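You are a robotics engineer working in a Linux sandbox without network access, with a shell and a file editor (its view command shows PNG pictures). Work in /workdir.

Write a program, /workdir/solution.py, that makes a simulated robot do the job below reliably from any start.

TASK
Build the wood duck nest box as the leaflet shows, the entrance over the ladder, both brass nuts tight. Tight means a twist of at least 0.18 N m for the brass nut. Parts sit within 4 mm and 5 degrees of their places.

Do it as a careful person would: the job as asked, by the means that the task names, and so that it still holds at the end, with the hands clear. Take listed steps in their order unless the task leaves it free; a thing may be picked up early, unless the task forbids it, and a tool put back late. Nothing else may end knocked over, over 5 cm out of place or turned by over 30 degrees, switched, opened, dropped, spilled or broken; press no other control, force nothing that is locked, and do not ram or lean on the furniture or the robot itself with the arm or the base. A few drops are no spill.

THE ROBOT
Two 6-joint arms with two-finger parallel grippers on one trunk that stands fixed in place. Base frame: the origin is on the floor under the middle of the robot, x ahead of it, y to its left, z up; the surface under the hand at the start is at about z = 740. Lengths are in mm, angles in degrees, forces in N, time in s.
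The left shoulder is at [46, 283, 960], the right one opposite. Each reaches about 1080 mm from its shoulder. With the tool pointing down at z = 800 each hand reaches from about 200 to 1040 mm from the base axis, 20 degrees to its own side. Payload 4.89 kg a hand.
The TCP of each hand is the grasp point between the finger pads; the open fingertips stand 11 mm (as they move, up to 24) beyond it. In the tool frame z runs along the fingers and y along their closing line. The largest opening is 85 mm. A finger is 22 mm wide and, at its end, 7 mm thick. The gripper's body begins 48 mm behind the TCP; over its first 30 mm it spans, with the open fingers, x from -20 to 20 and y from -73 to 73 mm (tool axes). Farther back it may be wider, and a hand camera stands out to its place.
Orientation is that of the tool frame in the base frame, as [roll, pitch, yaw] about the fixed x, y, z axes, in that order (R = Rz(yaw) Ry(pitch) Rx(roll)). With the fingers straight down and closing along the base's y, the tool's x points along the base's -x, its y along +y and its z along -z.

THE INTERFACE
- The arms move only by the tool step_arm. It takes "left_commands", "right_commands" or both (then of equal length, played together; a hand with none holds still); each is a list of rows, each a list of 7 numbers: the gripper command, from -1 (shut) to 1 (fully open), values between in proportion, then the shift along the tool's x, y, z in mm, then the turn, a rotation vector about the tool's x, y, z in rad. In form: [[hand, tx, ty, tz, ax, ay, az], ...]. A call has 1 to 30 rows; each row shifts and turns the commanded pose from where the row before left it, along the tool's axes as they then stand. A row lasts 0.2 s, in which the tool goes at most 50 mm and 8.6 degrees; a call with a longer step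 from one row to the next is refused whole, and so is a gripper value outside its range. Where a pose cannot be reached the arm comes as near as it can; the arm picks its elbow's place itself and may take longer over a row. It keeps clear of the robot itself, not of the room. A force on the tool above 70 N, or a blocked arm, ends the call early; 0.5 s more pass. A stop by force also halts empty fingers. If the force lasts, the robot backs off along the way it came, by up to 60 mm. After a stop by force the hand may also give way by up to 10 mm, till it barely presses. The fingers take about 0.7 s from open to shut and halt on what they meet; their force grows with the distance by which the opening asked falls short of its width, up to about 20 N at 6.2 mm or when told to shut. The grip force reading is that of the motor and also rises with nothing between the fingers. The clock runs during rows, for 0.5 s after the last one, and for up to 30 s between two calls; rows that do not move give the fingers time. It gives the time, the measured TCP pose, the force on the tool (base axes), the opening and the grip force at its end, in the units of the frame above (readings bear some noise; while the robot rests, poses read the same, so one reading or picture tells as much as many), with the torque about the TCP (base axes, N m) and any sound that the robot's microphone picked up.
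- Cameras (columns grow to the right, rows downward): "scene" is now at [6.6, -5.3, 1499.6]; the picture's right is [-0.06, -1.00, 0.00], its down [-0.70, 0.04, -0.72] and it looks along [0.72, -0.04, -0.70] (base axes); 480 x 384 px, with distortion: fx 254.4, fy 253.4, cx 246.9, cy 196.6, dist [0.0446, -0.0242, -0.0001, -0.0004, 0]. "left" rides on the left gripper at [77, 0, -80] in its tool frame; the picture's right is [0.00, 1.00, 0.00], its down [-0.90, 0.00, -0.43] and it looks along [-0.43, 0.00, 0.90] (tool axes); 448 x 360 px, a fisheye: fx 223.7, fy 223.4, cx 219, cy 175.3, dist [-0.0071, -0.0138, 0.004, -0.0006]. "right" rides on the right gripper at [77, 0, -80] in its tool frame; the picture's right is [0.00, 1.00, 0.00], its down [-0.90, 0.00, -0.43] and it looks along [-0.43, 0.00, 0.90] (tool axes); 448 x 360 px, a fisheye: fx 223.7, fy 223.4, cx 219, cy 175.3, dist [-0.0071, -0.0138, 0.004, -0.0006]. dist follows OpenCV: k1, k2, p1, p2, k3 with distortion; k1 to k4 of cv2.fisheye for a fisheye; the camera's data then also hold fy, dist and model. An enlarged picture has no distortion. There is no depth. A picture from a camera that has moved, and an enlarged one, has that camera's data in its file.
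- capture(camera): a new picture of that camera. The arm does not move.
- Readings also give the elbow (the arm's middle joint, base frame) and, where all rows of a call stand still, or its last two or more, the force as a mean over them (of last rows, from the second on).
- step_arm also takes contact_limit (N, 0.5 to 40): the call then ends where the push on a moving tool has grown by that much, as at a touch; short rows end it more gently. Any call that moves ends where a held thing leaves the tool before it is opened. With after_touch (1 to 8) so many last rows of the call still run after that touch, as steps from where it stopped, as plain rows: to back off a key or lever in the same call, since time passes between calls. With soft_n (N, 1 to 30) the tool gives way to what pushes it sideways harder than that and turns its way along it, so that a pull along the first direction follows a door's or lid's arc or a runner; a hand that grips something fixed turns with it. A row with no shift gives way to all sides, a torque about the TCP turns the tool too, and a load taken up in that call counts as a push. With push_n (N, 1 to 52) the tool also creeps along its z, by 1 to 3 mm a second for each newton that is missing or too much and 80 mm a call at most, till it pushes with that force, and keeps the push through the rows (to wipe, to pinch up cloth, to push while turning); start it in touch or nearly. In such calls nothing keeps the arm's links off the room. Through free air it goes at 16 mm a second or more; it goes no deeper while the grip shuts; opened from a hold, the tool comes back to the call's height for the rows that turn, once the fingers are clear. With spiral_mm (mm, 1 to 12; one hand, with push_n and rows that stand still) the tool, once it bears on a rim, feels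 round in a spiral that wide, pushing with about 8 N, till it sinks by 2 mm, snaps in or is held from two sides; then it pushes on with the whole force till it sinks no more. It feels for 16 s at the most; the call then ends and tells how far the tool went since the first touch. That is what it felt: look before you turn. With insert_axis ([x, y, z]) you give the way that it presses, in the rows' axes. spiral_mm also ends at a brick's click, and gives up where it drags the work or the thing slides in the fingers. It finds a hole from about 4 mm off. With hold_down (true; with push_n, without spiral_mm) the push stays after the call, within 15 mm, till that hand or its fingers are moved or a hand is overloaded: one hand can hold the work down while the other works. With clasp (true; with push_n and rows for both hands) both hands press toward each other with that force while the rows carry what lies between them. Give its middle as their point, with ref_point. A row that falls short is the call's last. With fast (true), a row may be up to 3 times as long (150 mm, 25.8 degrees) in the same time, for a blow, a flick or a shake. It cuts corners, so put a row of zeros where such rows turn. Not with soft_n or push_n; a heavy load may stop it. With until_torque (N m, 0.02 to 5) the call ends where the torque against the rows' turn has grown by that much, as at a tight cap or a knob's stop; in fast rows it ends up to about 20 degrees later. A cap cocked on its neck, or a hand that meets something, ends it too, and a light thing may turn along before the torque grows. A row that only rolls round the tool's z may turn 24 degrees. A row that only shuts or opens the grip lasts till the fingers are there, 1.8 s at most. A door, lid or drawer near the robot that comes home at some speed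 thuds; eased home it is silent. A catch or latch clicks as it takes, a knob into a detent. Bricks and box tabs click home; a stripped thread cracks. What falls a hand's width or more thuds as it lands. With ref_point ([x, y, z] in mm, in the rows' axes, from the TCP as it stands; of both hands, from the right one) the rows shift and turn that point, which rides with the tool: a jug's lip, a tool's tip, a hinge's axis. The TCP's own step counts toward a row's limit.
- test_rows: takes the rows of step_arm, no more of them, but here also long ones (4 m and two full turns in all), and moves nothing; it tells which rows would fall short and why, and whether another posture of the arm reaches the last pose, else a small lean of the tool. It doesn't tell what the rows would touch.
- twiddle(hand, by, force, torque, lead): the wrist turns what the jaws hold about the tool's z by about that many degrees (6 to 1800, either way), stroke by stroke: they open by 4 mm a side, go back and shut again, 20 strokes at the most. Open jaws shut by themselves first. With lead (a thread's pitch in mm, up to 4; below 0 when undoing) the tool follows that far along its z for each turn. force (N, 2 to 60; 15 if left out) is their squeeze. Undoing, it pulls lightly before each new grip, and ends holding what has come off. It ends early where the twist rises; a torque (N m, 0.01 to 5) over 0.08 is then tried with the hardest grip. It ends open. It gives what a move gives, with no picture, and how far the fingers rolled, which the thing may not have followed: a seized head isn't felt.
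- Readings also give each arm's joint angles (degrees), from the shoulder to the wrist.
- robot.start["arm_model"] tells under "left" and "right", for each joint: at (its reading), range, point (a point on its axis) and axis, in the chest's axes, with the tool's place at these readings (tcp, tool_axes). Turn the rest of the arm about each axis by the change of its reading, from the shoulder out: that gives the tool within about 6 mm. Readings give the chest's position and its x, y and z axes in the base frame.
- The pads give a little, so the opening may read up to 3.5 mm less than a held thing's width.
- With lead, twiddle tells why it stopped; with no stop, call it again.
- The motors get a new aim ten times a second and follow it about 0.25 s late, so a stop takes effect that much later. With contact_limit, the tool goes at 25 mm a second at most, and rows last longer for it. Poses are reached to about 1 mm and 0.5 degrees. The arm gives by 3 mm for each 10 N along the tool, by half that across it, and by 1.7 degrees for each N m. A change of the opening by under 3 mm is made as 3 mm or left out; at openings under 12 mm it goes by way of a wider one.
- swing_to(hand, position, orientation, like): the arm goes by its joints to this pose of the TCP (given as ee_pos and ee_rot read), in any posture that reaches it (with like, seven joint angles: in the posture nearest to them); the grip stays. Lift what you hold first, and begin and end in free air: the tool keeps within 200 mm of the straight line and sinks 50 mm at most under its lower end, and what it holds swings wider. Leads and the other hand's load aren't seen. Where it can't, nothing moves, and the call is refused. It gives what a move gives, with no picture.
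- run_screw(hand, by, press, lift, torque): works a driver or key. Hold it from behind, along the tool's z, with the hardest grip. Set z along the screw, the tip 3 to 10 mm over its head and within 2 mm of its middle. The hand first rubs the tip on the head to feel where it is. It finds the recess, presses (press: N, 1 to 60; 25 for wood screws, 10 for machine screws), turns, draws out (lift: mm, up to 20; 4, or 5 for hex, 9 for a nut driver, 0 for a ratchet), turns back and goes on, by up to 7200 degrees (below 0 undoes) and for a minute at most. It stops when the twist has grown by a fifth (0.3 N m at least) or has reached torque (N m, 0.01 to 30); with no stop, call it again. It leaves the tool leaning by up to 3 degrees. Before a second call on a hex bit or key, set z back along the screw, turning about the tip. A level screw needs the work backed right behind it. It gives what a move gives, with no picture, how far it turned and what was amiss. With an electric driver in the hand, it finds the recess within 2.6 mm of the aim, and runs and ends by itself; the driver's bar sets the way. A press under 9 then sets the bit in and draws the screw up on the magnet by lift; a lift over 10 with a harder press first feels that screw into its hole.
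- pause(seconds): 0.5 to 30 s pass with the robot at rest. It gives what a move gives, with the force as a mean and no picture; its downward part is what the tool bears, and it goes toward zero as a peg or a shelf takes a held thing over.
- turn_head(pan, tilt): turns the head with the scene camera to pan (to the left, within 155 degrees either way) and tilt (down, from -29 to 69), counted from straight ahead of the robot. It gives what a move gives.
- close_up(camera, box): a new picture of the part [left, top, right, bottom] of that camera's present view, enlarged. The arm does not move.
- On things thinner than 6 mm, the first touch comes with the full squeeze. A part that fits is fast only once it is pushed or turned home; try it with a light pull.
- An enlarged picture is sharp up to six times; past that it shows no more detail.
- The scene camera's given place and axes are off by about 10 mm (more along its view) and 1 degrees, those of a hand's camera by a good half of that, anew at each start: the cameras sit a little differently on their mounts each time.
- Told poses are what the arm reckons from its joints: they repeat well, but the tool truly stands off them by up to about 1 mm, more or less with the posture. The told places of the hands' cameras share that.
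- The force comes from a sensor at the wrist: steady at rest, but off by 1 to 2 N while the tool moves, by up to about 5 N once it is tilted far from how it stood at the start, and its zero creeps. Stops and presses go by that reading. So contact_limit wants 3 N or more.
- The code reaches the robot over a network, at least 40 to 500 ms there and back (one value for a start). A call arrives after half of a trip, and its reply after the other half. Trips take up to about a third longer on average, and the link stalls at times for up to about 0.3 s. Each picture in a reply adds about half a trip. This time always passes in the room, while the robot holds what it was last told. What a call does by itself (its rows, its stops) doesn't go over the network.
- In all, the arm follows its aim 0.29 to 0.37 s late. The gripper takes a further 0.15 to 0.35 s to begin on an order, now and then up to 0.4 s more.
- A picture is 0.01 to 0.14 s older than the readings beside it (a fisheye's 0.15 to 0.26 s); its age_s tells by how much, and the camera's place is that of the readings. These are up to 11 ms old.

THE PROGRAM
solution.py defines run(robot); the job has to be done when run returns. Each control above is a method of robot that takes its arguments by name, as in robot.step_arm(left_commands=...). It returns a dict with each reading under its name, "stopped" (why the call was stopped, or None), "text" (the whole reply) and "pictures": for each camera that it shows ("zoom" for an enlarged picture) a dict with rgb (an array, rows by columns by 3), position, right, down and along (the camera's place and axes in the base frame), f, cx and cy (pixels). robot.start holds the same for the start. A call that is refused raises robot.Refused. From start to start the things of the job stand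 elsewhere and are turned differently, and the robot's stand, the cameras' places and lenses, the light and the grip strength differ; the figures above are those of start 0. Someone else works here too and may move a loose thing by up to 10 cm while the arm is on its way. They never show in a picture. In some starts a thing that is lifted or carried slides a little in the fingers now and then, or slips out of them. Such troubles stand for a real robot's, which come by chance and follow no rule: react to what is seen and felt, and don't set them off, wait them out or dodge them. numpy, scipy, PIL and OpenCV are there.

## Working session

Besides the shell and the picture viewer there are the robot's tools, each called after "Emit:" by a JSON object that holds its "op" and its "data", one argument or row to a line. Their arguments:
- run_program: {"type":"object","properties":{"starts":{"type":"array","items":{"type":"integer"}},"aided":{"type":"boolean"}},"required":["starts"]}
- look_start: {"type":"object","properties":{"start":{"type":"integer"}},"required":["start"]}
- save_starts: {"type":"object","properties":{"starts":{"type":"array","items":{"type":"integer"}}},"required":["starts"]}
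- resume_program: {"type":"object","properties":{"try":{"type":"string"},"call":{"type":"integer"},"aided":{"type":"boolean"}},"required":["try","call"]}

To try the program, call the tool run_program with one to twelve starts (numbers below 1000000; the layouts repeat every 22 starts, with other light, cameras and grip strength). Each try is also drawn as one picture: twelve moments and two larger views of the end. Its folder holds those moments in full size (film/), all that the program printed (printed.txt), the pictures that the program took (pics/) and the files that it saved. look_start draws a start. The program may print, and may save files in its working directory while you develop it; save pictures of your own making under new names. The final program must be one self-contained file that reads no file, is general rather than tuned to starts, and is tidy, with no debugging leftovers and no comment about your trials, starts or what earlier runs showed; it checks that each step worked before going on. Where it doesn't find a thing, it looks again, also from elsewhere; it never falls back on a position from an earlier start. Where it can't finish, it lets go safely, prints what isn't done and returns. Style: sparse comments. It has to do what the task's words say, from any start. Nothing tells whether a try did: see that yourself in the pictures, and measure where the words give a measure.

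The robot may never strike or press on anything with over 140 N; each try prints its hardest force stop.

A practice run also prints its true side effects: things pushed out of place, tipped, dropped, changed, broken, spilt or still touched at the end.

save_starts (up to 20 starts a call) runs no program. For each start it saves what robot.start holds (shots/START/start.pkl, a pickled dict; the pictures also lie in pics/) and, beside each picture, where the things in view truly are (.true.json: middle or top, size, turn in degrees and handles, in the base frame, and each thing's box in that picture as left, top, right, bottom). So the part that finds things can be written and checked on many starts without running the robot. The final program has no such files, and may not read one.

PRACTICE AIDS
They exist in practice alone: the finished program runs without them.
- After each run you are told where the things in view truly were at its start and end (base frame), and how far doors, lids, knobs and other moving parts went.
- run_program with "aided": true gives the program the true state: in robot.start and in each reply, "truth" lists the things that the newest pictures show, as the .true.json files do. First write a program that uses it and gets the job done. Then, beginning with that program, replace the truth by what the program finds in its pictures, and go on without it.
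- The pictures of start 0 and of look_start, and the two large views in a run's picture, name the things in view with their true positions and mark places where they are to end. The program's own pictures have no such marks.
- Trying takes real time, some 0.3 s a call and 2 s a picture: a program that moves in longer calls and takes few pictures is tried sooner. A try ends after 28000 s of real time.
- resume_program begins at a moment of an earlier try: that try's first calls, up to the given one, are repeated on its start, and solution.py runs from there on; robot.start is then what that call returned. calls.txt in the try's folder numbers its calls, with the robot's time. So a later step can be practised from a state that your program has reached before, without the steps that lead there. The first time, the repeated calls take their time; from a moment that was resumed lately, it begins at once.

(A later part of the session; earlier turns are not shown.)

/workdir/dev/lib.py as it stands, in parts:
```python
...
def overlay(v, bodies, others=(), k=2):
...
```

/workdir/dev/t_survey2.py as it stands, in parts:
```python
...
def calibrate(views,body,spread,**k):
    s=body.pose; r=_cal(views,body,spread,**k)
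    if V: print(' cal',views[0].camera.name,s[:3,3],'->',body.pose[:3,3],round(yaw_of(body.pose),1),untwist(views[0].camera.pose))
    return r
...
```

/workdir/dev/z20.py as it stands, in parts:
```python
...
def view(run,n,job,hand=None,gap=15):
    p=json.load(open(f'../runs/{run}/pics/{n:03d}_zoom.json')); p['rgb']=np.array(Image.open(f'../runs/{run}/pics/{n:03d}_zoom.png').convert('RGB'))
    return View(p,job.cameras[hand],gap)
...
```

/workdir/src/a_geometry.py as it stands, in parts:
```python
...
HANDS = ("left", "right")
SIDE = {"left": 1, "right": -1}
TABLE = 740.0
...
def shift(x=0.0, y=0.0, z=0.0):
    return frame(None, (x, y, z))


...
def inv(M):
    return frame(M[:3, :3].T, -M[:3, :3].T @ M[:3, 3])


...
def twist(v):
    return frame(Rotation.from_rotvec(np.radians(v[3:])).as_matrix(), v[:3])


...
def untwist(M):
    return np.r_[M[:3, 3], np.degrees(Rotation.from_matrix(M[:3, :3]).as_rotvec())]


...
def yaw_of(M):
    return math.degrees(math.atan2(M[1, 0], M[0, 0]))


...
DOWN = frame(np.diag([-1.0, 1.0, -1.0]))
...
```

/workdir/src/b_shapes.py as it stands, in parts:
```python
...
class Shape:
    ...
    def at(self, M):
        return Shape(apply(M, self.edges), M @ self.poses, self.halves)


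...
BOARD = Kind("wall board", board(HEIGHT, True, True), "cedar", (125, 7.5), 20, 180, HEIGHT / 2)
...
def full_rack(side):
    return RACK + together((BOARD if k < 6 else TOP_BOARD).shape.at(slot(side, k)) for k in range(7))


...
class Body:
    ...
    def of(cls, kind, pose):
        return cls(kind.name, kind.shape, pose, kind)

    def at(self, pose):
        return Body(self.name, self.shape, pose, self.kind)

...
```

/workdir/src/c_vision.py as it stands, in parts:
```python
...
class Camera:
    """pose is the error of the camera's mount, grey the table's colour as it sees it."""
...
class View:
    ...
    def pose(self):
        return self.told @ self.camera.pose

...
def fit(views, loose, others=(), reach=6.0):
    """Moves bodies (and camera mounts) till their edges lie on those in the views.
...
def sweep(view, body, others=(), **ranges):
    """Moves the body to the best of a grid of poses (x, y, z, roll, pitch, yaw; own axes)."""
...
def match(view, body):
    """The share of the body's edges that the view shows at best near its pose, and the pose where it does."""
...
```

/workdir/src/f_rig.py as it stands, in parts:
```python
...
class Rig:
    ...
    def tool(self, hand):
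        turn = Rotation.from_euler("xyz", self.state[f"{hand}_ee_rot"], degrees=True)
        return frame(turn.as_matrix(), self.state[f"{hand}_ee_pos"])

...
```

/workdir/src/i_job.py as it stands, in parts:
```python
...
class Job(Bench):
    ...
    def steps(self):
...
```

```bash
cd /workdir && cat src/i_job.py
```

```text
# ---------------------------------------------------------------- the job

TIGHT = 0.3  # N m
LEAD_IN = 5.0  # height over the batten at which a nut meets the thread


def either_way(place):
    return [place, place @ rot("z", 180)]


class Job(Bench):
    """The box's axes are the floor's: the ladder and the entrance are on its +y side."""

    def __init__(self, robot):
        super().__init__(robot)
        self.box, self.nearer, self.nuts, self.studs = None, None, {}, {}

    def steps(self):
        yield "finding the parts", self.begin
        yield "the ladder", self.ladder
        yield "bringing the floor within reach", lambda: self.slide(self.site())
        yield "standing the ladder upright", self.plumb
        yield "bringing the roof within reach", self.gather
        for layer in range(3):
            for hand in ("left", "right"):
                name = "front" if hand == "left" else "back"
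                yield f"{name} wall {layer + 1}", functools.partial(self.wall, hand, layer)
            for hand in ("right", "left"):
                yield f"a side wall {layer + 1}", functools.partial(self.side_wall, hand, layer)
        for hand in HANDS:
            yield f"the {hand} top board", functools.partial(self.top_board, hand)
        for side in (1, -1):
            yield "a roof half", functools.partial(self.roof, side)
        yield "the batten", self.batten
        for hand in ("right", "left"):
            yield f"the {hand} nut", functools.partial(self.nut, hand)

    # -- making room

    def begin(self):
        self.survey()
        self.box, = self.parts(FLOOR)
        self.nearer = HANDS[int(self.lane[1, 3] < 0)]
        self.nuts = dict(zip(HANDS, sorted(self.parts(NUT), key=lambda nut: -nut.pose[1, 3])))

    def put_aside(self, hand):
        """Takes a nut out of the lane, to lie beyond the rack on the side of the arm that will screw it on."""
        nut, y = self.nuts[hand], self.lane[1, 3]
        stud = apply(self.site(), (0, SIDE[hand] * WALL, 0))

        def plan():
            for side in np.copysign(1, stud[1]) * np.array([1, -1]):
                bounds = sorted(y + side * d for d in (520, 640))
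                spots = self.free_spots(nut, NUT.half, (self.area[0] + 50, 900, *bounds), [yaw_of(nut.pose)], 8)[:4]
                goals = np.reshape([spot @ rot("z", turn) for spot in spots for turn in (0, 60, -60)], (-1, 4, 4))
                chosen = self.plan(nut, NUT_GRIPS, goals) or self.plan(nut, BOSS_GRIPS, goals @ OVERTURNED)
                if chosen:
                    return chosen
            return None

        def attempt():
            if abs(nut.pose[1, 3] - y) < 250:
                chosen = self.with_room(plan) or self.bring_near(nut, plan)
                self.take(nut, chosen)
                self.set_down(chosen.hand, chosen.goal)

        try:
            self.persist(nut, attempt)
        except Unseen as why:
            print(f"{why}: it may show once the racks are empty")
            self.things.remove(nut)
        except GiveUp as why:
            print(f"{why}: it stays where it lies for now")

    def with_room(self, plan):
        """Gives the plan, or None; where there is none, first slides the floor to where there is one."""
        chosen, start = plan(), self.box.pose
        if chosen:
            return chosen
        poses = [self.lane @ flat(x, y, 0, yaw) for x in (120, 160, 200, 240) for y in (0, -30, 30)
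                 for yaw in (0, 90, -90, 180)]
        for pose in sorted(poses, key=lambda p: np.dot(apart(start, p), (1, 2))):
            self.box.pose = pose
            chosen = plan()
            self.box.pose = start
            if chosen and self.slideway(pose) is not None:
                self.slide(pose)
                return plan()
        return None

    def slideway(self, goal):
        """Poses by which the floor can slide to the goal, or None."""
        start = self.box.pose
        turn = wrap(yaw_of(goal) - yaw_of(start))
        yaws = yaw_of(start) + np.linspace(0, turn, 2 + int(abs(turn) / 6))
        spots = apply(self.lane, grid((-80, 330, -100, 101), 0, 10))
        poses = np.array([rot("z", yaw) for yaw in yaws]) + np.zeros(spots.shape[:2] + (1, 1, 1))
        poses[..., :3, 3] = spots[:, :, None]
        obstacles = self.obstacles([self.box, self.table])
        free = np.array([Boxes.of(solid(125, 125, 0, 74), row.reshape(-1, 4, 4)).distance(obstacles) for row in poses])
        free = free.reshape(poses.shape[:3])
        cells, poses, free = np.argwhere(free > 3), poses[free > 3], free[free > 3]
        tree = cKDTree(cells)
        graph = tree.sparse_distance_matrix(tree, 1.8, output_type="coo_matrix")
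        graph.data *= 1 + (14 / free[graph.col]) ** 2
        first, last = (int((np.linalg.norm(poses[:, :2, 3] - M[:2, 3], axis=1) + 15 * np.abs(cells[:, 2] - k)).argmin())
                       for M, k in ((start, 0), (goal, len(yaws) - 1)))
        nodes = shortest(graph, first, last)
        if nodes is None or apart(poses[first], start)[0] > 25 or apart(poses[last], goal)[0] > 25:
            return None
        way = np.c_[poses[nodes, :3, 3], yaws[cells[nodes, 2]]]
        way = np.r_[[[*start[:3, 3], yaws[0]]], way, [[*goal[:3, 3], yaws[-1]]]]
        for _ in range(3):
            way[1:-1] = (way[:-2] + way[1:-1] + way[2:]) / 3
        return np.array([flat(*pose) for pose in way])

    def haul(self, path):
        """The grip that takes the floor furthest along the path, and the poses that it covers."""
        own, obstacles = Boxes.of(self.box.shape, np.eye(4)), self.obstacles([self.box, self.table])
        options, opening = [], FLOOR_GRIPS.opening
        for hand in HANDS:
            costs = FLOOR_GRIPS.costs + self.access(hand, path[0] @ FLOOR_GRIPS.poses, HOVER, opening, obstacles)
            for grip, cost in zip(FLOOR_GRIPS.poses[costs < np.inf], costs[costs < np.inf]):
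                tools = path @ grip
                room = np.minimum(*(self.arms[hand].joints(shift(z=z) @ tools)[1] for z in (0, HOVER)))
                options.append((np.r_[room > 5, False].argmin() - 1.5 * cost, hand, grip, cost, room))
        best, merit = None, -np.inf
        for hope, hand, grip, cost, room in sorted(options, key=lambda option: -option[0]):
            if hope <= merit:
                break
            bulk = self.bulk(hand, path @ grip, opening)
            clear = (room > 5) & (bulk.distance(obstacles) > 8) & (bulk.within(path).distance(own) > 6)
            count = np.r_[clear, False].argmin()
            if count > 1 and count - 1.5 * cost > merit:
                best, merit = Plan(hand, FLOOR_GRIPS, grip, path[:count]), count - 1.5 * cost
        return best

    def slide(self, goal):
        def attempt():
            path = self.slideway(goal)
            plan = None if path is None else self.haul(path)
            if plan is None:
                raise Failed("the floor can't be slid into place")
            self.take(self.box, plan)
            stopped = self.play(plan.hand, paced(plan.goal @ self.held[plan.hand][1], 14, 4), rest=1)
            self.put_down(plan.hand)
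            if stopped:
                raise Missing("the floor was held up")
            self.confirm(plan.hand, self.box)

        for _ in range(8):
            distance, angle = apart(self.box.pose, goal)
            if distance < 7 and angle < 3:
                return
            self.persist(self.box, attempt)
        raise Failed("the floor does not follow the hand")

    def site(self):
        y = self.lane[1, 3]
        return flat(self.area[0] + 115, y - np.clip(0.4 * y, 0, 36), TABLE, 0)

    def bring_near(self, body, plan):
        """Gives the plan; where there is none, first lays or stands the body where there is one."""
        for turn in range(6):
            chosen = plan()
            if chosen:
                return chosen
            standing = functools.partial(self.relay, body, either_side_up(body.kind), plan)
            relay = standing()
            if not relay and body.kind.colour in ("cedar", "brass"):
                relay = self.relay(body, tipped(body.kind), standing)
            if not relay and body.kind is NUT and turn == 0:
                relay = self.relay(body, [OVERTURNED], lambda: True)
            if relay:
                self.take(body, relay)
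                self.set_down(relay.hand, relay.goal)
            else:
                self.draw(body)
        raise Failed(f"the {body.name} can't be brought to its place")

    def relay(self, body, attitudes, plan):
        """A way to put the body down at a place from which the plan works, or None."""
        start, goals, tried = body.pose, self.places(body, attitudes), set()
        if body.kind is NUT and not self.parts(ROOF):
            goals += [self.box.pose @ flat(-105, 0, RIDGE + 12, yaw) for yaw in range(0, 360, 60)]
        options = [option for grips in HOLDS[body.name] for option in self.plans(body, grips, goals, margin=1)]
        for _, relay in sorted(options, key=lambda option: option[0] + apart(option[1].goal, self.lane)[0] / 150):
            spot = (*relay.goal[:2, 3].round(), round(yaw_of(relay.goal)) % (body.kind.period or 1))
            if spot in tried or len(tried) >= 60:
                continue
            tried.add(spot)
            body.pose = relay.goal
            body.face_up()
            works, body.pose = plan(), start
            ends = raised(start @ relay.grip, HOVER), shift(z=35) @ relay.goal @ relay.grip
            if works and self.route(relay.hand, *ends, relay.grips.width, (body, relay.grip), self.obstacles([body])):
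                return relay
        return None

    def ease(self, body, obstacles):
        """The cost of getting hold of the body, or at least of pressing on it."""
        costs = [grips.costs + self.access(hand, body.pose @ grips.poses, HOVER, grips.opening, obstacles)
                 for hand in HANDS for grips in HOLDS[body.name] + [presses(body)]]
        return np.concatenate(costs).min(initial=np.inf)

    def gather(self):
        """Draws out the parts that the finished box would put out of reach."""
        boards = [board for rack in self.racks.values() for board in rack.boards]
        tower = Boxes.of(solid(125, 125, 0, RIDGE + STUD), self.box.pose)

        def attempt(body):
            for _ in range(3):
                later = Boxes.join([self.obstacles([body, self.table] + boards), tower])
                if self.ease(body, later) < np.inf or self.ease(body, self.obstacles([body, self.table])) == np.inf:
                    return
                self.draw(body, later)

        for part in self.parts(ROOF) + self.parts(BATTEN):
            self.persist(part, functools.partial(attempt, part))

    def draw(self, body, later=None):
        """Presses on a flat part and draws it to where it is easier to get at, now or among the later obstacles."""
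        obstacles, touches, best = self.obstacles([body, self.table]), presses(body), (np.inf,)
        tools = body.pose @ touches.poses
        first = {hand: touches.costs + self.access(hand, tools, 30, touches.opening, obstacles) for hand in HANDS}
        for x, y in itertools.product(range(0, -161, -40), range(-200, 201, 50)):
            way = between(np.eye(4), shift(x, y), 8)
            free = Boxes.of(body.shape, way @ body.pose).distance(obstacles)
            if math.hypot(x, y) < 30 or free.min() < min(free[0] - 0.5, 12) or free[-1] < 12:
                continue
            after = min(self.ease(body.at(way[-1] @ body.pose), later or obstacles), 40) + (math.hypot(x, y) + x) / 80
            for hand in HANDS:
                total = after + first[hand] + np.max(
                    [self.access(hand, M @ tools, 30, touches.opening, obstacles) for M in way[2::2]], axis=0)
                if total.min(initial=np.inf) < best[0]:
                    best = total.min(), hand, touches.poses[total.argmin()], way[-1]
        if best[0] == np.inf:
            raise Blocked(f"the {body.name} is out of reach")
        _, hand, touch, move = best
        self.call_up(hand)
        self.go(hand, shift(z=30) @ body.pose @ touch, touches.opening)
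        self.confirm(hand, body)
        self.line(hand, shift(z=-6) @ body.pose @ touch, 10, contact_limit=5)
        self.press(hand, 8)
        self.line(hand, move @ self.tool(hand), 6, push_n=8, insert_axis=self.downward(hand))
        body.pose = move @ body.pose
        self.line(hand, shift(z=30) @ self.tool(hand), 20)
        self.line(hand, shift(z=30) @ body.pose @ touch, 20, rest=1)
        self.confirm(hand, body)

    # -- building

    def downward(self, hand):
        return [float(v) for v in -self.tool(hand)[2, :3]]

    def press(self, hand, force, **options):
        return self.play(hand, [self.tool(hand)], rest=3, push_n=force, insert_axis=self.downward(hand), **options)

    def sight(self, view):
        """Where the box shows in the view; its known place follows while it is bare, or if it has been moved."""
        others = [b for b in self.things if b is not self.box]

        def fitted(start, *sweeps):
            shown = self.box.at(self.box.pose @ start)
            for moves, turns in sweeps:
                sweep(view, shown, others, x=moves, y=moves, yaw=turns)
            return *fit([view], {shown: [2, 2, 0, 0, 0, 0.7]}, others, reach=4)[shown], shown.pose

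        coarse, fine = (steps(36, 3), steps(3, 3)), (steps(10, 2), steps(3, 1))
        share, count, pose = found = fitted(np.eye(4))
        options = [(fitted(np.eye(4), fine), max(0.42, share + 0.06))] if count > 150 else []
        if options and share < 0.6:
            options += [(fitted(shift(x, y), coarse, fine), max(0.6, share + 0.15))
                        for x in (-70, 0, 70) for y in (-70, 0, 70)]
        better = [option for option, needed in options if option[0] > needed and option[1] > 150]
        share, count, pose = max(better, key=lambda option: (option[0] - 0.45) * option[1], default=found)
        sure = bool(better) or share > 0.6 and count > 150
        distance, angle = apart(pose, self.box.pose)
        if sure and distance + 2 * angle > 4.5 or share > 0.5 and self.box.shape is FLOOR.shape:
            self.box.pose = pose
        return pose if sure or (share > 0.45 or count < 150) and distance < 3 else self.box.pose

    def seat(self, hand, goal, entry, spiral):
        """Lowers the held part from the height where it enters; tells whether it went home."""
        body, grip = self.held[hand]
        self.line(hand, shift(z=entry + 6) @ goal @ grip, 10, rest=1)
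        self.line(hand, shift(z=-5) @ goal @ grip, 10, contact_limit=6)
        home = goal[2, 3] + min(6, entry / 2)
        if body.pose[2, 3] > home:
            self.press(hand, 8, spiral_mm=spiral)
        elif body.pose[2, 3] > goal[2, 3] + 2.5:
            self.press(hand, 8)
        if body.pose[2, 3] > home:
            return False
        body.pose = shift(z=goal[2, 3] - body.pose[2, 3]) @ body.pose
        self.held[hand] = body, inv(body.pose) @ self.tool(hand)
        return True

    def fit_in(self, hand, place, entry, lift, aside):
        """Carries the held part beside its place, measures both and lowers it home."""
        body = self.held[hand][0]
        for trust, spiral in ((1 if body.kind is NUT else 0.5, 4), (1, 6), (0, 8), (0.5, 10)):
            known, over = self.box.pose, shift(*aside) @ self.box.pose @ place
            self.go(hand, over @ self.held[hand][1], by=[raised(self.tool(hand), lift)])
            shown = self.sight(self.measure(hand))
            goal = between(self.box.pose, shown, [trust])[0] @ place
            if apart(known, self.box.pose)[0] < 12 and self.seat(hand, goal, entry, spiral):
                return
            lift = max(over[2, 3] - body.pose[2, 3], 0)
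        raise Failed(f"the {body.name} does not go home")

    def offset(self, body, places):
        """The place that the body sits in and how it lies off it (box axes), or None."""
        pose = inv(self.box.pose) @ body.pose
        place = min(places, key=lambda p: apart(p, pose)[1])
        middle = apply(place, body.centre)
        off = pose @ inv(place)
        moved = apply(off, middle) - middle
        if np.linalg.norm(moved / (5, 5, 3.5)) > (2 if body.kind is LADDER else 1) or apart(place, pose)[1] > 5:
            return None
        return place, shift(*middle) @ flat(*moved[:2], 0, yaw_of(off)) @ shift(*-middle)

    def install(self, body, places, entry, lift=HOVER, aside=(0, 0)):
        """Makes the body part of the box, in one of the places (box axes); gives how it lies off that."""
        def plan():
            carry = [self.box.pose @ p for p in places], lift, max(entry + 15, HOVER)
            chosen = self.plan(body, HOLDS[body.name][0], *carry)
            return self.plan(body, RUNG_GRIPS, *carry) if body.kind is LADDER and not chosen else chosen

        def attempt():
            if self.offset(body, places):
                return
            chosen = (self.with_room(plan) if body.kind is LADDER else None) or self.bring_near(body, plan)
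            hand, place = chosen.hand, inv(self.box.pose) @ chosen.goal
            self.take(body, chosen)
            self.fit_in(hand, place, entry, lift, (*aside, entry + 15))
            self.release(hand)
            view = self.look(hand, WHOLE)
            for spread, reach in (([1.5, 1.5, 0.7, 0.5, 0.3, 0.5], 4), (adrift(body), 8)):
                if fit([view], {body: spread}, self.things, reach)[body][0] > 0.55 and self.offset(body, places):
                    return
                self.sight(view)
            raise Missing(f"the {body.name} is not seen in its place")

        self.persist(body, attempt)
        place, off = self.offset(body, places)
        self.things.remove(body)
        self.box.shape += body.shape.at(place if body.kind is LADDER else off @ place)
        return off

    def ladder(self):
        for hand in sorted(HANDS, key=lambda h: abs(self.nuts[h].pose[1, 3] - self.lane[1, 3])):
            self.put_aside(hand)
        self.install(self.parts(LADDER)[0], [place @ ON_END for place in either_way(FOOT)], 25)

    def plumb(self):
        """The ladder can come to rest leaning in its socket; a pinch across its top rights it."""
        plan = self.plan(self.box, PLUMB_GRIPS, [self.box.pose])
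        if plan is None:
            raise Failed("the ladder's top is out of reach")
        hand, self.ajar[plan.hand] = plan.hand, PLUMB_GRIPS.opening
        self.call_up(hand)
        self.go(hand, shift(z=HOVER) @ self.box.pose @ plan.grip, PLUMB_GRIPS.opening)
        for _ in range(6):
            view, floor = self.look(hand, WHOLE), Body.of(FLOOR, self.box.pose)
            ladder = Body("ladder", STANDING, floor.pose @ FOOT)
            sweep(view, ladder, [floor], roll=steps(5, 0.5))
            found = fit([view], {ladder: [1, 1, 0, 2, 0.3, 0.5], floor: [2, 2, 0, 0, 0, 1]}, reach=3)
            if found[floor][0] > 0.6:
                self.box.pose = between(self.box.pose, floor.pose, [0.5])[0]
            middle = apply(inv(floor.pose @ FOOT) @ ladder.pose, 100 * UP)
            if found[ladder][0] > 0.5 and abs(middle[1]) < 2.2:
                return
            if not self.line(hand, floor.pose @ plan.grip, 10, rest=1, contact_limit=4):
                self.grip(hand, 0)
                self.grip(hand, PLUMB_GRIPS.width + 4)
            self.release(hand)
        raise Failed("the ladder does not stand upright")

    def next_board(self, hand, kind, place, lift, aside):
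        """Installs a board from that hand's rack; one that has fallen among the others may have to wait."""
        racks = self.racks[hand].boards + self.racks[HANDS[hand == "left"]].boards
        boards = [board for board in racks if board in self.things and board.kind is kind]
        for board in boards:
            try:
                return self.install(board, either_way(place), 55, lift, aside)
            except GiveUp as why:
                if board.level or board is boards[-1]:
                    raise
                print(f"{why}: another one goes first")

    def wall(self, hand, layer):
        kind = ENTRANCE if (hand, layer) == ("left", 2) else BOARD
        place = shift(0, SIDE[hand] * WALL, PLATE + layer * HEIGHT)
        self.next_board(hand, kind, place, HEIGHT + 15, (0, 18 * SIDE[hand]))

    def side_wall(self, hand, layer):
        place = flat(WALL if hand == self.nearer else -WALL, 0, PLATE + (layer + 0.5) * HEIGHT, 90)
        self.next_board(hand, BOARD, place, HEIGHT + 15, (-18, 0))

    def top_board(self, hand):
        place = shift(0, SIDE[hand] * WALL, PLATE + 3 * HEIGHT)
        off = self.next_board(hand, TOP_BOARD, place, 70, (0, 18 * SIDE[hand]))
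        self.studs[hand] = (off @ place)[:2, 3]

    def onto_pegs(self, body, place, entry, aside=(0, 0)):
        """Installs a part where the top boards truly stand, and learns from it where their studs are."""
        front, back = self.studs["left"], self.studs["right"]
        crown = flat(*(front + back) / 2, 0, math.degrees(math.atan2(back[0] - front[0], front[1] - back[1])))
        off = self.install(body, either_way(crown @ place), entry, HOVER, aside)
        for hand in HANDS:
            self.studs[hand] = (self.studs[hand] + (off @ crown @ shift(y=SIDE[hand] * WALL))[:2, 3]) / 2

    def roof(self, side):
        half = max(self.parts(ROOF), key=lambda roof: SIDE[self.nearer] * roof.pose[1, 3])
        self.onto_pegs(half, flat(side * DOWEL, 0, RIDGE, 90), 18, (10 * side, 0))

    def batten(self):
        self.onto_pegs(self.parts(BATTEN)[0], flat(0, 0, RIDGE + 12, 90), 25)

    def nut(self, side):
        nut, thread = self.nuts[side], shift(*self.studs[side], RIDGE + 24 + LEAD_IN)
        if nut not in self.things:
            self.things.append(self.search(nut, nut.pose))

        def plan():
            goals = [self.box.pose @ thread @ rot("z", yaw) for yaw in range(0, 360, 60)]
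            return self.plan(nut, UPRIGHT_GRIPS, goals, drop=16)

        def attempt():
            chosen = self.bring_near(nut, plan)
            hand, place, tool = chosen.hand, inv(self.box.pose) @ chosen.goal, chosen.goal @ chosen.grip
            inward = unit((self.arms[hand].base - tool[:3, 3]) * (1, 1, 0))
            self.take(nut, chosen)
            self.fit_in(hand, place, 8, HOVER, 8 * inward - 26 * tool[:3, 0] + 20 * UP)
            self.tighten(hand, chosen.grip)

        self.persist(nut, attempt)
        nut.pose = self.box.pose @ shift(z=-LEAD_IN) @ thread

    def tighten(self, hand, grip):
        """Takes a fresh grip on the nut that sits on its stud, and runs it down."""
        nut, self.held[hand] = self.held[hand][0], None
        self.grip(hand, self.ajar[hand])
        self.line(hand, levelled(nut.pose, nut.pose[2, 3]) @ grip, 10, rest=1, contact_limit=4)
        turned, tight = 0, False
        for _ in range(6):
            tight = "torque asked" in str(self.call("twiddle", hand=hand, by=1800, lead=1, torque=TIGHT))
            turned += self.state.get("fingers rolled", 0)
            if tight or self.gap(hand) < 10:
                break
        cocked = tight and turned < 720
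        if cocked:
            self.call("twiddle", hand=hand, by=-turned - 180, lead=-1)
        self.release(hand, shift(z=22) @ self.tool(hand))
        if cocked or not tight:
            raise Missing("the nut did not run down its thread")

    def clear_hands(self):
        for hand in HANDS:
            with contextlib.suppress(Failed):
                if self.held[hand]:
                    self.put_down(hand)
            with contextlib.suppress(Failed):
                if self.held[hand]:
                    self.line(hand, shift(z=TABLE - self.tool(hand)[2, 3]) @ self.tool(hand), 10, contact_limit=4)
                    self.release(hand)
            with contextlib.suppress(Failed):
                self.park(hand)


def run(robot):
    job = Job(robot)
    to_do = list(job.steps())
    try:
        while to_do:
            to_do[0][1]()
            to_do.pop(0)
    except Exception as why:
        print(f"Stopped: {why}. Not done: {', '.join(name for name, _ in to_do)}.")
    else:
        print("The nest box is built and both nuts are tight.")
    job.clear_hands()
```

```bash
cd /workdir/dev && cat > z35.py <<'E'
import os; os.environ['OMP_NUM_THREADS']=os.environ['OPENBLAS_NUM_THREADS']='1'
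from z30 import *
run='033_start186'
for prior in (1,0.1,0.03,0):
    job=types.SimpleNamespace(cameras={h:Camera(h) for h in HANDS})
    ns=sorted(int(f.split('/')[-1][:3]) for f in glob.glob(f'../runs/{run}/pics/*_zoom.png'))
    print('prior',prior)
    for hand,k in (('left',ns[:3]),('right',ns[3:6])):
        rack=Body('rack',full_rack(SIDE[hand]),shift(740,SIDE[hand]*335,TABLE))
        vs=[view(run,n,job,hand,85) for n in k]
        print(' ',hand,calibrate(vs,rack,[20,20,0,0,0,prior]),rack.pose[:2,3].round(1),round(yaw_of(rack.pose),2),untwist(job.cameras[hand].pose).round(2),[round(fit([v],{rack:[.01]*6},reach=1)[rack][0],2) for v in vs])
    for n,y in ((154,291),(169,291),(189,335),(344,379),(374,203)):
        hand=HANDS[y<0]; v=view(run,n,job,hand,30); b=Body.of(BOARD,shift(740,y,749)); p=b.pose
        s=fit([v],{b:[3,3,3,1,1,1]},reach=4)[b]; print('   ',n,hand,'rack board',untwist(inv(p)@b.pose).round(1),'%.2f'%s[0])
    for n,gx in ((174,-11),(194,-55),(349,-11),(379,-11),(130,-11)):
        hand=HANDS[n==130]; v=view(run,n,job,hand)
        b=Body('held',BOARD.shape.at(inv(shift(gx,0,105.5)@DOWN)),v.tool)
        sweep(v,b,x=steps(14,2),z=steps(18,2),pitch=steps(12,2))
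        sh=fit([v],{b:[2,.7,2,.6,2,.6]},reach=4)[b][0]; print('   ',n,hand,'held',untwist(inv(v.tool)@b.pose).round(1),'%.2f'%sh)
E
time python z35.py
```

```text
prior 1
  left True [740.  334.2] -0.9 [-1.01 -8.07 -5.1  -0.48 -0.42  0.98] [0.89, 0.85, 0.86]
  right True [ 739.9 -334.5] 0.12 [-4.07 -4.36  6.93  0.66 -0.17 -0.06] [0.94, 0.94, 0.93]
    154 left rack board [-0.4 -2.1  1.3  0.1 -0.  -1. ] 0.92
    169 left rack board [-1.  -2.8  1.1 -0.   0.2 -1.5] 0.95
    189 left rack board [ 0.6 -3.1  0.5  0.2  0.  -1.2] 0.92
    344 left rack board [ 0.  -1.6  0.8  0.3 -0.  -1.1] 0.93
    374 left rack board [ 0.2 -1.7  0.9  0.4 -0.1 -1.1] 0.96
    174 left held [ 0.4 -0.8 10.9 -0.2  3.1 -0.1] 0.76
    194 left held [ -3.8   0.2 -16.9  -0.1   7.9   0.2] 0.50
    349 left held [-0.3 -0.4  9.3  0.1  4.   0. ] 0.76
    379 left held [-4.2 -1.5 -0.9 -0.1  4.5  0.3] 0.82
    130 right held [ 0.3  0.1  0.5  0.1 -0.5  0. ] 0.88
prior 0.1
  left True [740.4 334.5] -0.16 [-2.75 -8.06 -5.26 -0.51  0.06  0.42] [0.86, 0.82, 0.85]
  right True [ 739.9 -334.5] 0.03 [-3.93 -4.35  6.95  0.67 -0.22  0.  ] [0.94, 0.94, 0.94]
    154 left rack board [-0.5 -2.1  1.3  0.2  0.  -0.3] 0.92
    169 left rack board [-1.2 -3.8  1.4 -0.6  0.3 -0.8] 0.92
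    189 left rack board [ 0.5 -2.7  0.7  0.2  0.  -0.4] 0.92
    344 left rack board [-0.1 -1.5  1.   0.4  0.2 -0.4] 0.90
    374 left rack board [ 0.1 -1.7  1.1  0.5 -0.2 -0.3] 0.96
    174 left held [-0.6 -0.4 18.4  0.  -5.7  0. ] 0.44
    194 left held [ -3.9  -0.  -16.5   0.1   7.9   0.1] 0.47
    349 left held [-0.5  0.1  9.9  0.1 -5.9 -0.2] 0.44
    379 left held [-4.8 -0.5 17.9  0.   2.3  0.2] 0.46
    130 right held [ 0.3  0.1  0.6  0.1 -0.5  0.1] 0.88
prior 0.03
  left True [740.5 334.5] -0.01 [-2.92 -8.11 -5.33 -0.52  0.12  0.29] [0.84, 0.82, 0.85]
  right True [ 739.9 -334.5] 0.0 [-3.89 -4.37  6.96  0.66 -0.23  0.03] [0.95, 0.95, 0.93]
    154 left rack board [ 0.5 -2.1  1.3  0.2  0.2 -0.2] 0.88
    169 left rack board [-1.1 -3.7  1.6 -0.5  0.3 -0.7] 0.92
    189 left rack board [ 0.5 -2.4  0.9  0.2  0.  -0.3] 0.93
    344 left rack board [ 0.1 -1.5  1.   0.4  0.2 -0.3] 0.93
    374 left rack board [ 0.1 -1.6  1.2  0.5 -0.2 -0.2] 0.95
    174 left held [-0.5 -0.3 18.3  0.  -5.9 -0.1] 0.44
    194 left held [ -4.   -0.  -15.9  -0.1   8.    0.1] 0.44
    349 left held [-0.8 -0.1 12.3  0.1 -5.9 -0. ] 0.45
    379 left held [-4.7 -0.5 18.5 -0.   1.9  0.4] 0.50
    130 right held [-0.3  0.1 -0.5  0.1 -1.5  0.1] 0.91
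prior 0
  left True [740.5 334.5] -0.0 [-2.91 -8.07 -5.32 -0.52  0.12  0.28] [0.84, 0.82, 0.85]
  right True [ 739.9 -334.5] 0.0 [-3.89 -4.36  6.96  0.66 -0.23  0.03] [0.95, 0.94, 0.93]
    154 left rack board [-0.3 -2.   1.4  0.2 -0.  -0.2] 0.92
    169 left rack board [-1.1 -3.7  1.6 -0.5  0.3 -0.7] 0.92
    189 left rack board [ 0.6 -2.4  0.8  0.2  0.  -0.3] 0.92
    344 left rack board [ 0.2 -1.5  1.   0.4  0.2 -0.3] 0.93
    374 left rack board [ 0.1 -1.6  1.1  0.4 -0.2 -0.2] 0.96
    174 left held [-0.5 -0.3 18.3  0.  -5.9 -0.1] 0.45
    194 left held [ -4.    0.  -16.    0.    8.    0.1] 0.46
    349 left held [-0.9 -0.1 12.6  0.1 -5.9 -0. ] 0.41
    379 left held [-4.5 -0.5 16.8 -0.   1.   0.1] 0.45
    130 right held [-0.3  0.1 -0.5  0.1 -1.5  0.1] 0.90
real	0m8.052s
user	0m7.742s
sys	0m0.236s
```

```bash
cd /workdir/dev && cat > z36.py <<'E'
import os; os.environ['OMP_NUM_THREADS']=os.environ['OPENBLAS_NUM_THREADS']='1'
from z30 import *
run='033_start186'
job=types.SimpleNamespace(cameras={h:Camera(h) for h in HANDS})
vs=[view(run,n,job,'left',85) for n in (6,9,11)]
rack=Body('rack',full_rack(1),shift(740,335,TABLE))
for v in vs:
    s,p=match(v,rack); print('match',round(s,2),untwist(inv(rack.pose)@p).round(2),'tool',v.tool[:3,3].round(1),round(yaw_of(v.tool),1))
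cam=job.cameras['left']
rng=np.random.default_rng(0); res=[]
calibrate(vs,rack,[20,20,0,0,0,0]); base=cam.pose.copy(); r0=rack.pose.copy()
for k in range(40):
    cam.pose=base@twist(rng.normal(size=6)*[2.5,2.5,2.5,.3,.3,.3]); rack.pose=r0@shift(*rng.normal(size=2))
    s=fit(vs,{rack:[20,20,0,0,0,0],cam:cam.spread},reach=3)[rack][0]
    res.append((round(s,3),rack.pose[:2,3].round(1).tolist(),untwist(cam.pose).round(2).tolist()))
for r in sorted(res,reverse=True)[:14]: print(r)
cam.pose=base; rack.pose=r0
cv2.imwrite('v/a.png',np.hstack([cv2.resize(overlay(v,[rack]),(660,560)) for v in vs]))
E
time python z36.py
```

```text
match 0.9 [ 0.84 -5.89 -1.41  0.42 -0.07  0.06] tool [ 714.6  271.5 1130.4] 89.9
match 0.9 [ 6.31  2.51 -3.14  0.53  0.46  0.49] tool [ 775.8  347.3 1049.8] -179.8
match 0.88 [ 0.73  4.88 -0.5  -0.57  0.15 -0.06] tool [ 735.6  481.9 1130.1] -95.1
(0.839, [740.6, 334.5], [-2.47, -8.18, -5.34, -0.53, 0.03, 0.32])
(0.838, [740.5, 334.5], [-3.09, -8.2, -5.45, -0.54, 0.16, 0.3])
(0.837, [741.0, 334.5], [-2.52, -8.22, -5.45, -0.55, 0.04, 0.25])
(0.837, [740.4, 334.5], [-2.16, -7.88, -5.13, -0.48, -0.03, 0.23])
(0.834, [740.6, 334.5], [-2.33, -8.13, -5.31, -0.53, 0.0, 0.2])
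(0.833, [740.6, 334.5], [-2.87, -8.08, -5.27, -0.52, 0.12, 0.26])
(0.833, [740.5, 334.5], [-3.12, -8.25, -5.46, -0.55, 0.16, 0.3])
(0.832, [740.8, 334.5], [-2.86, -8.3, -5.55, -0.57, 0.11, 0.26])
(0.832, [740.6, 334.5], [-3.47, -8.3, -5.53, -0.56, 0.23, 0.34])
(0.83, [741.2, 334.5], [-2.59, -8.13, -5.41, -0.54, 0.06, 0.23])
(0.83, [740.6, 334.5], [-3.22, -8.2, -5.39, -0.54, 0.19, 0.31])
(0.829, [740.0, 334.4], [-1.57, -8.41, -5.21, -0.55, -0.13, 0.13])
(0.824, [740.5, 334.6], [-1.56, -8.43, -5.44, -0.55, -0.12, 0.34])
(0.706, [742.1, 334.4], [-3.07, -7.68, -5.28, -0.48, 0.03, 0.1])
real	0m5.677s
user	0m5.501s
sys	0m0.144s
```

View /workdir/dev/v/a.png

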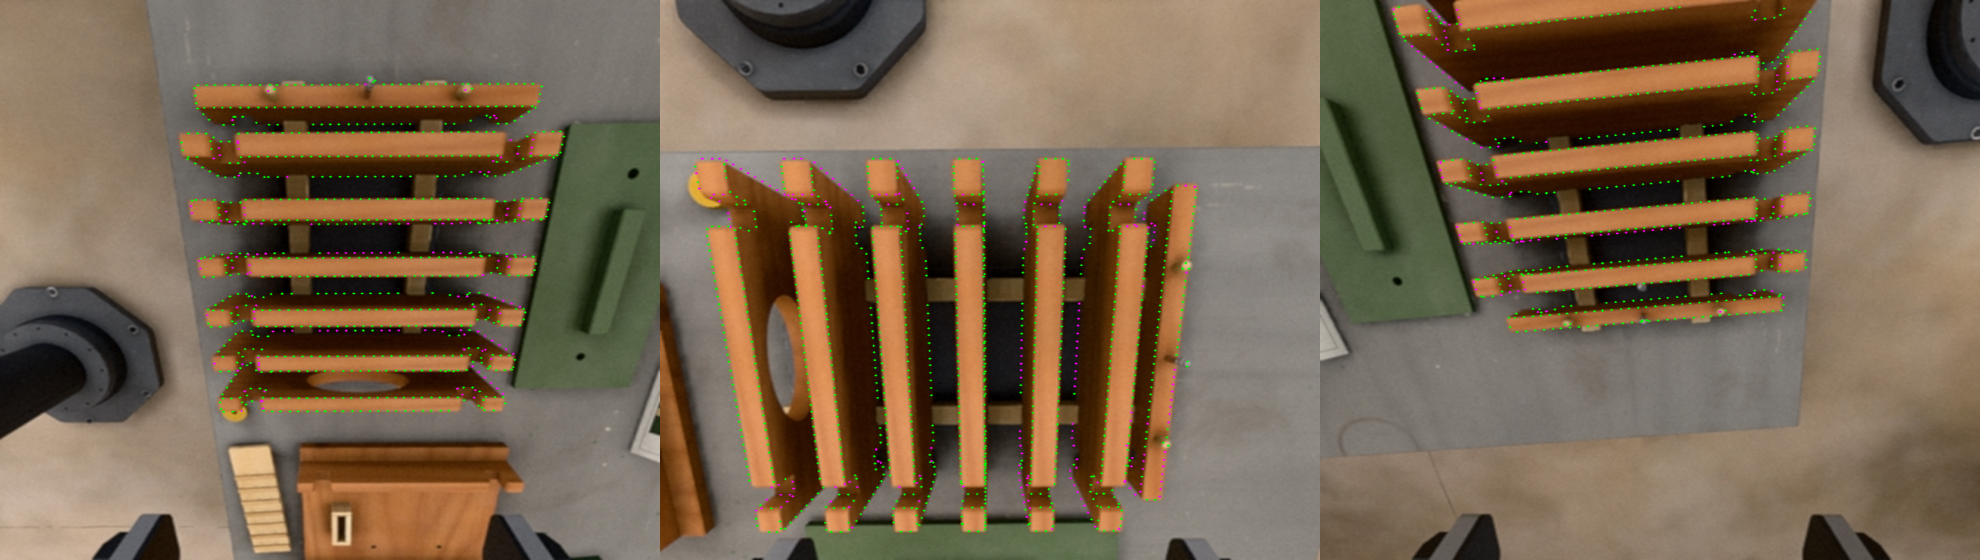

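```bash
cd /workdir/dev && sed -n 1,30p ../runs/033_start186/calls.txt | cut -c1-220; cat ../runs/033_start186/pics/009_zoom.json; echo; cat ../runs/033_start186/pics/006_zoom.json; echo; grep -n "def look" -A28 ../src/f_rig.py | head -90
```

```text
1 3.5 s step_arm
2 6.2 s step_arm
3 6.2 s capture
4 11.1 s step_arm
5 11.2 s close_up
6 14.9 s step_arm
7 14.9 s close_up
8 18.3 s step_arm
9 18.3 s close_up
10 22.1 s step_arm
11 25.6 s step_arm
12 25.7 s close_up
13 29.2 s step_arm
14 29.3 s close_up
15 32.6 s step_arm
16 32.6 s close_up
17 36.5 s step_arm
18 36.5 s close_up
19 36.6 s close_up
20 36.7 s close_up
21 42.0 s step_arm
22 42.1 s close_up
23 54.7 s step_arm
24 59.0 s step_arm
25 59.1 s close_up
26 60.4 s step_arm
27 62.6 s step_arm
28 64.7 s step_arm
29 66.5 s step_arm
30 72.6 s step_arm
{"position": [713.9, 346.9, 1142.0], "right": [-0.0025, 1.0, 0.0027], "down": [0.9639, 0.0018, 0.2662], "along": [0.2662, 0.0033, -0.9639], "f": 333.2, "cx": 223.8, "cy": 345.2, "age_s": 0.216}
{"position": [714.9, 348.8, 1210.2], "right": [1.0, -0.0015, -0.0019], "down": [-0.0005, -0.9014, 0.4331], "along": [-0.0023, -0.4331, -0.9014], "f": 297.5, "cx": 223.8, "cy": 335.3, "age_s": 0.235}
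168:    def look(self, name, box=None):
169-        """A picture from that camera, or of a part of its view."""
170-        reply = self.robot.capture(camera=name) if box is None else self.robot.close_up(camera=name, box=box)
171-        return View(reply["pictures"]["zoom" if box else name], self.cameras[name], self.gap(name))
172-
173:    def look_at(self, name, points):
174-        """An enlarged picture of the part of the view that holds the points."""
175-        view = View(self.start["pictures"][name], self.cameras[name])
176-        if name in HANDS:
177-            view.told = self.tool(name) @ CAMERA
178-        size, uv = np.array(view.rgb.shape[1::-1]), view.project(points)
179-        low, high = np.clip([uv.min(0) - 6, uv.max(0) + 6], 0, size)
180-        half = np.clip((high - low) / 2, 30, 125)
181-        middle = np.clip((low + high) / 2, half, size - half)
182-        return self.look(name, [int(v) for v in np.r_[middle - half, middle + half]])
183-
```

```bash
cd /workdir/dev && cat > z37.py <<'E'
import os; os.environ['OMP_NUM_THREADS']=os.environ['OPENBLAS_NUM_THREADS']='1'
from z30 import *
run='033_start186'
job=types.SimpleNamespace(cameras={h:Camera(h) for h in HANDS})
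cam=job.cameras['left']
vs=[view(run,n,job,'left',85) for n in (6,9,11)]
rack=Body('rack',full_rack(1),shift(740,335,TABLE))
calibrate(vs,rack,[20,20,0,0,0,0]); base=cam.pose.copy()
# each view alone, rack at its true place
rack.pose=shift(740,335,TABLE)
for v in vs:
    cam.pose=base
    for _ in range(3): s=fit([v],{rack:[.001]*6,cam:[10,10,10,2,2,2]},reach=3)[rack]
    print('alone',untwist(cam.pose).round(2),'%.2f'%s[0],s[1])
for n,y in ((110,203),(154,291),(169,291),(189,335),(344,379),(374,203)):
    try: v=view(run,n,job,'left',30)
    except Exception as e: print(n,e); continue
    print(n,'tool',v.tool[:3,3].round(1),round(yaw_of(v.tool),1),v.tool[2,2].round(2))
E
python z37.py; grep -n "close_up" ../runs/033_start186/calls.txt | head -40 | cut -c1-120
```

```text
alone [-0.1  -7.87 -5.22 -0.42 -0.11  0.02] 0.90 873
alone [ 1.66 -8.51 -5.2  -0.48 -0.66  0.32] 0.89 1095
alone [ 1.51 -8.36 -5.16 -0.59 -0.09 -0.12] 0.88 763
110 [Errno 2] No such file or directory: '../runs/033_start186/pics/110_zoom.json'
154 tool [728.4 290.5 909.4] 179.2 -1.0
169 tool [727.  287.1 909. ] 178.7 -1.0
189 tool [685.4 334.9 910. ] 179.1 -1.0
344 tool [729.4 378.1 909.5] 179.2 -1.0
374 tool [723.9 201.  910.2] 179.0 -0.99
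5:5 11.2 s close_up
7:7 14.9 s close_up
9:9 18.3 s close_up
12:12 25.7 s close_up
14:14 29.3 s close_up
16:16 32.6 s close_up
18:18 36.5 s close_up
19:19 36.6 s close_up
20:20 36.7 s close_up
22:22 42.1 s close_up
25:25 59.1 s close_up
34:34 78.0 s close_up
37:37 86.9 s close_up
46:46 105.0 s close_up
49:49 113.1 s close_up
54:54 123.8 s close_up
60:60 137.4 s close_up
62:62 142.4 s close_up
69:69 157.3 s close_up
71:71 161.2 s close_up
73:73 163.9 s close_up
80:80 175.1 s close_up
82:82 179.5 s close_up
84:84 182.3 s close_up
86:86 192.8 s close_up
91:91 201.7 s close_up
97:97 215.2 s close_up
100:100 222.9 s close_up
105:105 230.7 s close_up
110:110 238.8 s close_up
112:112 240.8 s close_up
117:117 250.7 s close_up
123:123 264.2 s close_up
126:126 272.1 s close_up
133:133 282.8 s close_up
135:135 285.6 s close_up
137:137 288.4 s close_up
139:139 298.4 s close_up
144:144 308.5 s close_up
149:149 325.0 s close_up
```

```bash
cd /workdir && cat src/f_rig.py
```

```text
# ---------------------------------------------------------------- moving and looking

LATE = 4  # rows from a slip till it is felt
WIDE, WHOLE = [99, 5, 339, 215], [94, 10, 344, 260]


class Lost(Failed):
    """The part is no longer in the hand."""


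class Rig:
    """The robot, with what is known of the things around it and in its hands."""

    def __init__(self, robot):
        self.robot, self.start, self.state = robot, robot.start, robot.start
        self.arms = {h: Arm(h, robot.start) for h in HANDS}
        self.cameras = {name: Camera(name) for name in HANDS + ("scene",)}
        self.opening = dict.fromkeys(HANDS, 85.0)
        self.held = dict.fromkeys(HANDS)
        self.table = Body("table", solid(600, 900, -60, 0), shift(1100, 0, TABLE))
        self.area, self.things, self.shunned = None, [], []

    def call(self, name, **arguments):
        try:
            self.state = getattr(self.robot, name)(**arguments)
        except self.robot.Refused as why:
            raise Failed(f"{name} was refused: {why}") from why
        for hand in HANDS:
            if self.held[hand]:
                body, grip = self.held[hand]
                body.pose = self.tool(hand) @ inv(grip)
        return self.state["stopped"]

    def tool(self, hand):
        turn = Rotation.from_euler("xyz", self.state[f"{hand}_ee_rot"], degrees=True)
        return frame(turn.as_matrix(), self.state[f"{hand}_ee_pos"])

    def gap(self, hand):
        return self.state.get(f"{hand}_finger_gap")

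    # -- planning

    def bulk(self, hand, poses, gap, load=None):
        arm = self.arms[hand]
        parts = [arm.links(arm.joints(poses)[0]), Boxes.of(HAND_BODY + fingers_shape(gap), poses)]
        return Boxes.join(parts + ([Boxes.of(load[0].shape, poses @ inv(load[1]))] if load else []))

    def obstacles(self, without=(), other_than=None):
        """The table and the things on it; with other_than, also the other arm."""
        parts = [Boxes.of(b.shape, b.pose) for b in [self.table] + self.things if b not in without]
        if other_than:
            hand = HANDS[other_than == "left"]
            parts.append(self.bulk(hand, self.tool(hand), self.gap(hand)))
        return Boxes.join(parts)

    def clearance(self, hand, poses, gap, obstacles, load=None):
        chunks = np.array_split(poses, len(poses) // 250 + 1)
        return np.concatenate([self.bulk(hand, c, gap, load).distance(obstacles) for c in chunks if len(c)] or [[]])

    def exposure(self, P):
        """How readily a round part that fell from these points would run off the table."""
        near, _, right, left = self.area
        margin = np.min([P[..., 0] - near, P[..., 1] - right, left - P[..., 1]], axis=0)
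        return np.exp(-np.maximum(margin, -50) / (0.4 * (P[..., 2] - TABLE) + 10))

    def route(self, hand, start, goal, gap, load, obstacles):
        """A fine path of tool poses that keeps clear of the obstacles, or None."""
        arm = self.arms[hand]
        ends, room = arm.joints(np.array([start, goal]))
        if room[1] < 0:
            return None
        stations = np.array([
            shift(*(unit((arm.base - M[:3, 3]) * (1, 1, 0)) * pull + (0, side, up))) @ M
            for M in arm.tool(np.linspace(*ends, 3)) for up in (0, 50, 120, 220, 330, 450)
            for pull in (-130, -50, 0, 90, 200, 330) for side in (0, 130 * arm.mirror[1])]
            + [M @ shift(z=-back) for M in (start, goal) for back in (50, 100, 180)])
        q, room = arm.joints(stations)
        q = np.r_[ends, q[room > 5]]
        poses = arm.tool(q)
        free = self.clearance(hand, poses, gap, obstacles, load)
        if free[1] < 0:
            return None
        keep = np.r_[True, True, free[2:] > 22]
        q, tcp = q[keep], poses[keep, :3, 3]
        cost = np.maximum(np.linalg.norm(tcp[:, None] - tcp, axis=2) / 45, np.abs(q[:, None] - q).max(2) / 8) + 1.0
        if load:
            cost += np.maximum(tcp[:2, 0].min() - tcp[:, 0], 0) / 15
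        if load and load[0].kind is NUT:
            cost *= 1 + sum(2 * self.exposure(tcp + k * (tcp[:, None] - tcp)) for k in (0.15, 0.5, 0.85))
        legs = {}
        for _ in range(1200):
            nodes = shortest(cost, 0, 1)
            if nodes is None:
                break
            for i, j in zip(nodes, nodes[1:]):
                if (i, j) not in legs:
                    path = arm.tool(np.linspace(q[i], q[j], int(cost[i, j] * 3)))
                    away = np.linalg.norm(path[:, None, :3, 3] - tcp[:2], axis=2)
                    needed = np.minimum((free[:2] - 1.5 + 0.15 * np.maximum(away - 45, 0)).min(1), 20)
                    if (self.clearance(hand, path, gap, obstacles, load) < needed).any():
                        cost[i, j] = np.inf
                        cost[:, [i, j]] += 0.15
                        break
                    legs[i, j] = path
            else:
                return [legs[leg] for leg in zip(nodes, nodes[1:])]
        return None

    # -- moving

    def play(self, hand, poses, opening=None, rest=0, **options):
        """Sends the tool through the poses, one a row; gives the reason if it was stopped."""
        if opening is not None:
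            self.opening[hand] = opening
        moves = np.r_[strides(np.r_[[self.tool(hand)], poses]), np.zeros((rest, 6))]
        rows = [[self.opening[hand] / 42.5 - 1, *map(float, move)] for move in moves]
        for k in range(0, len(rows), 30):
            stopped = self.call("step_arm", **{f"{hand}_commands": rows[k:k + 30]}, **options)
            if self.held[hand] and (self.gap(hand) < 1.5 or "left the tool" in str(stopped)):
                row = np.linalg.norm(np.array(poses)[:, :3, 3] - self.tool(hand)[:3, 3], axis=1).argmin()
                raise self.slip(hand, poses[max(row - LATE, 0)])
            if stopped:
                return stopped
        return None

    def slip(self, hand, where):
        """What has become of the part that gave way in the fingers; it may still hang by a thinner end."""
        body, grip = self.held[hand]
        if self.grip(hand, 0) > 2.5:
            self.held[hand] = body, inv(shift(z=-35) @ body.pose) @ self.tool(hand)
            return Failed(f"the {body.name} slid down in the {hand} hand")
        self.held[hand], body.pose = None, where @ inv(grip)
        return Lost(f"the {body.name} slipped out of the {hand} hand")

    def straight(self, start, goal, step=30.0):
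        return paced(between(start, goal, 1), step, step / 5.5)

    def line(self, hand, goal, step=30.0, **options):
        return self.play(hand, self.straight(self.tool(hand), goal, step), **options)

    def go(self, hand, goal, opening=None, by=()):
        """Moves straight through the poses in by, then round all obstacles to the goal."""
        start, poses = self.tool(hand), []
        for pose in by:
            poses.append(self.straight(start, pose))
            start = pose
        load = self.held[hand]
        obstacles = self.obstacles([load[0]] if load else [], hand)
        legs = self.route(hand, start, goal, opening or self.gap(hand), load, obstacles)
        if legs is None:
            self.shunned.append(goal)
            raise Failed(f"no clear way for the {hand} arm")
        poses += [paced(leg) for leg in legs]
        stopped = self.play(hand, np.concatenate(poses), opening, rest=1)
        if stopped:
            self.shunned.append(goal)
            raise Failed(f"the {hand} arm was stopped on its way: {stopped}")

    def grip(self, hand, opening):
        self.opening[hand] = opening
        self.call("step_arm", **{f"{hand}_commands": [[opening / 42.5 - 1, 0, 0, 0, 0, 0, 0]]})
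        return self.gap(hand)

    # -- looking

    def look(self, name, box=None):
        """A picture from that camera, or of a part of its view."""
        reply = self.robot.capture(camera=name) if box is None else self.robot.close_up(camera=name, box=box)
        return View(reply["pictures"]["zoom" if box else name], self.cameras[name], self.gap(name))

    def look_at(self, name, points):
        """An enlarged picture of the part of the view that holds the points."""
        view = View(self.start["pictures"][name], self.cameras[name])
        if name in HANDS:
            view.told = self.tool(name) @ CAMERA
        size, uv = np.array(view.rgb.shape[1::-1]), view.project(points)
        low, high = np.clip([uv.min(0) - 6, uv.max(0) + 6], 0, size)
        half = np.clip((high - low) / 2, 30, 125)
        middle = np.clip((low + high) / 2, half, size - half)
        return self.look(name, [int(v) for v in np.r_[middle - half, middle + half]])
```

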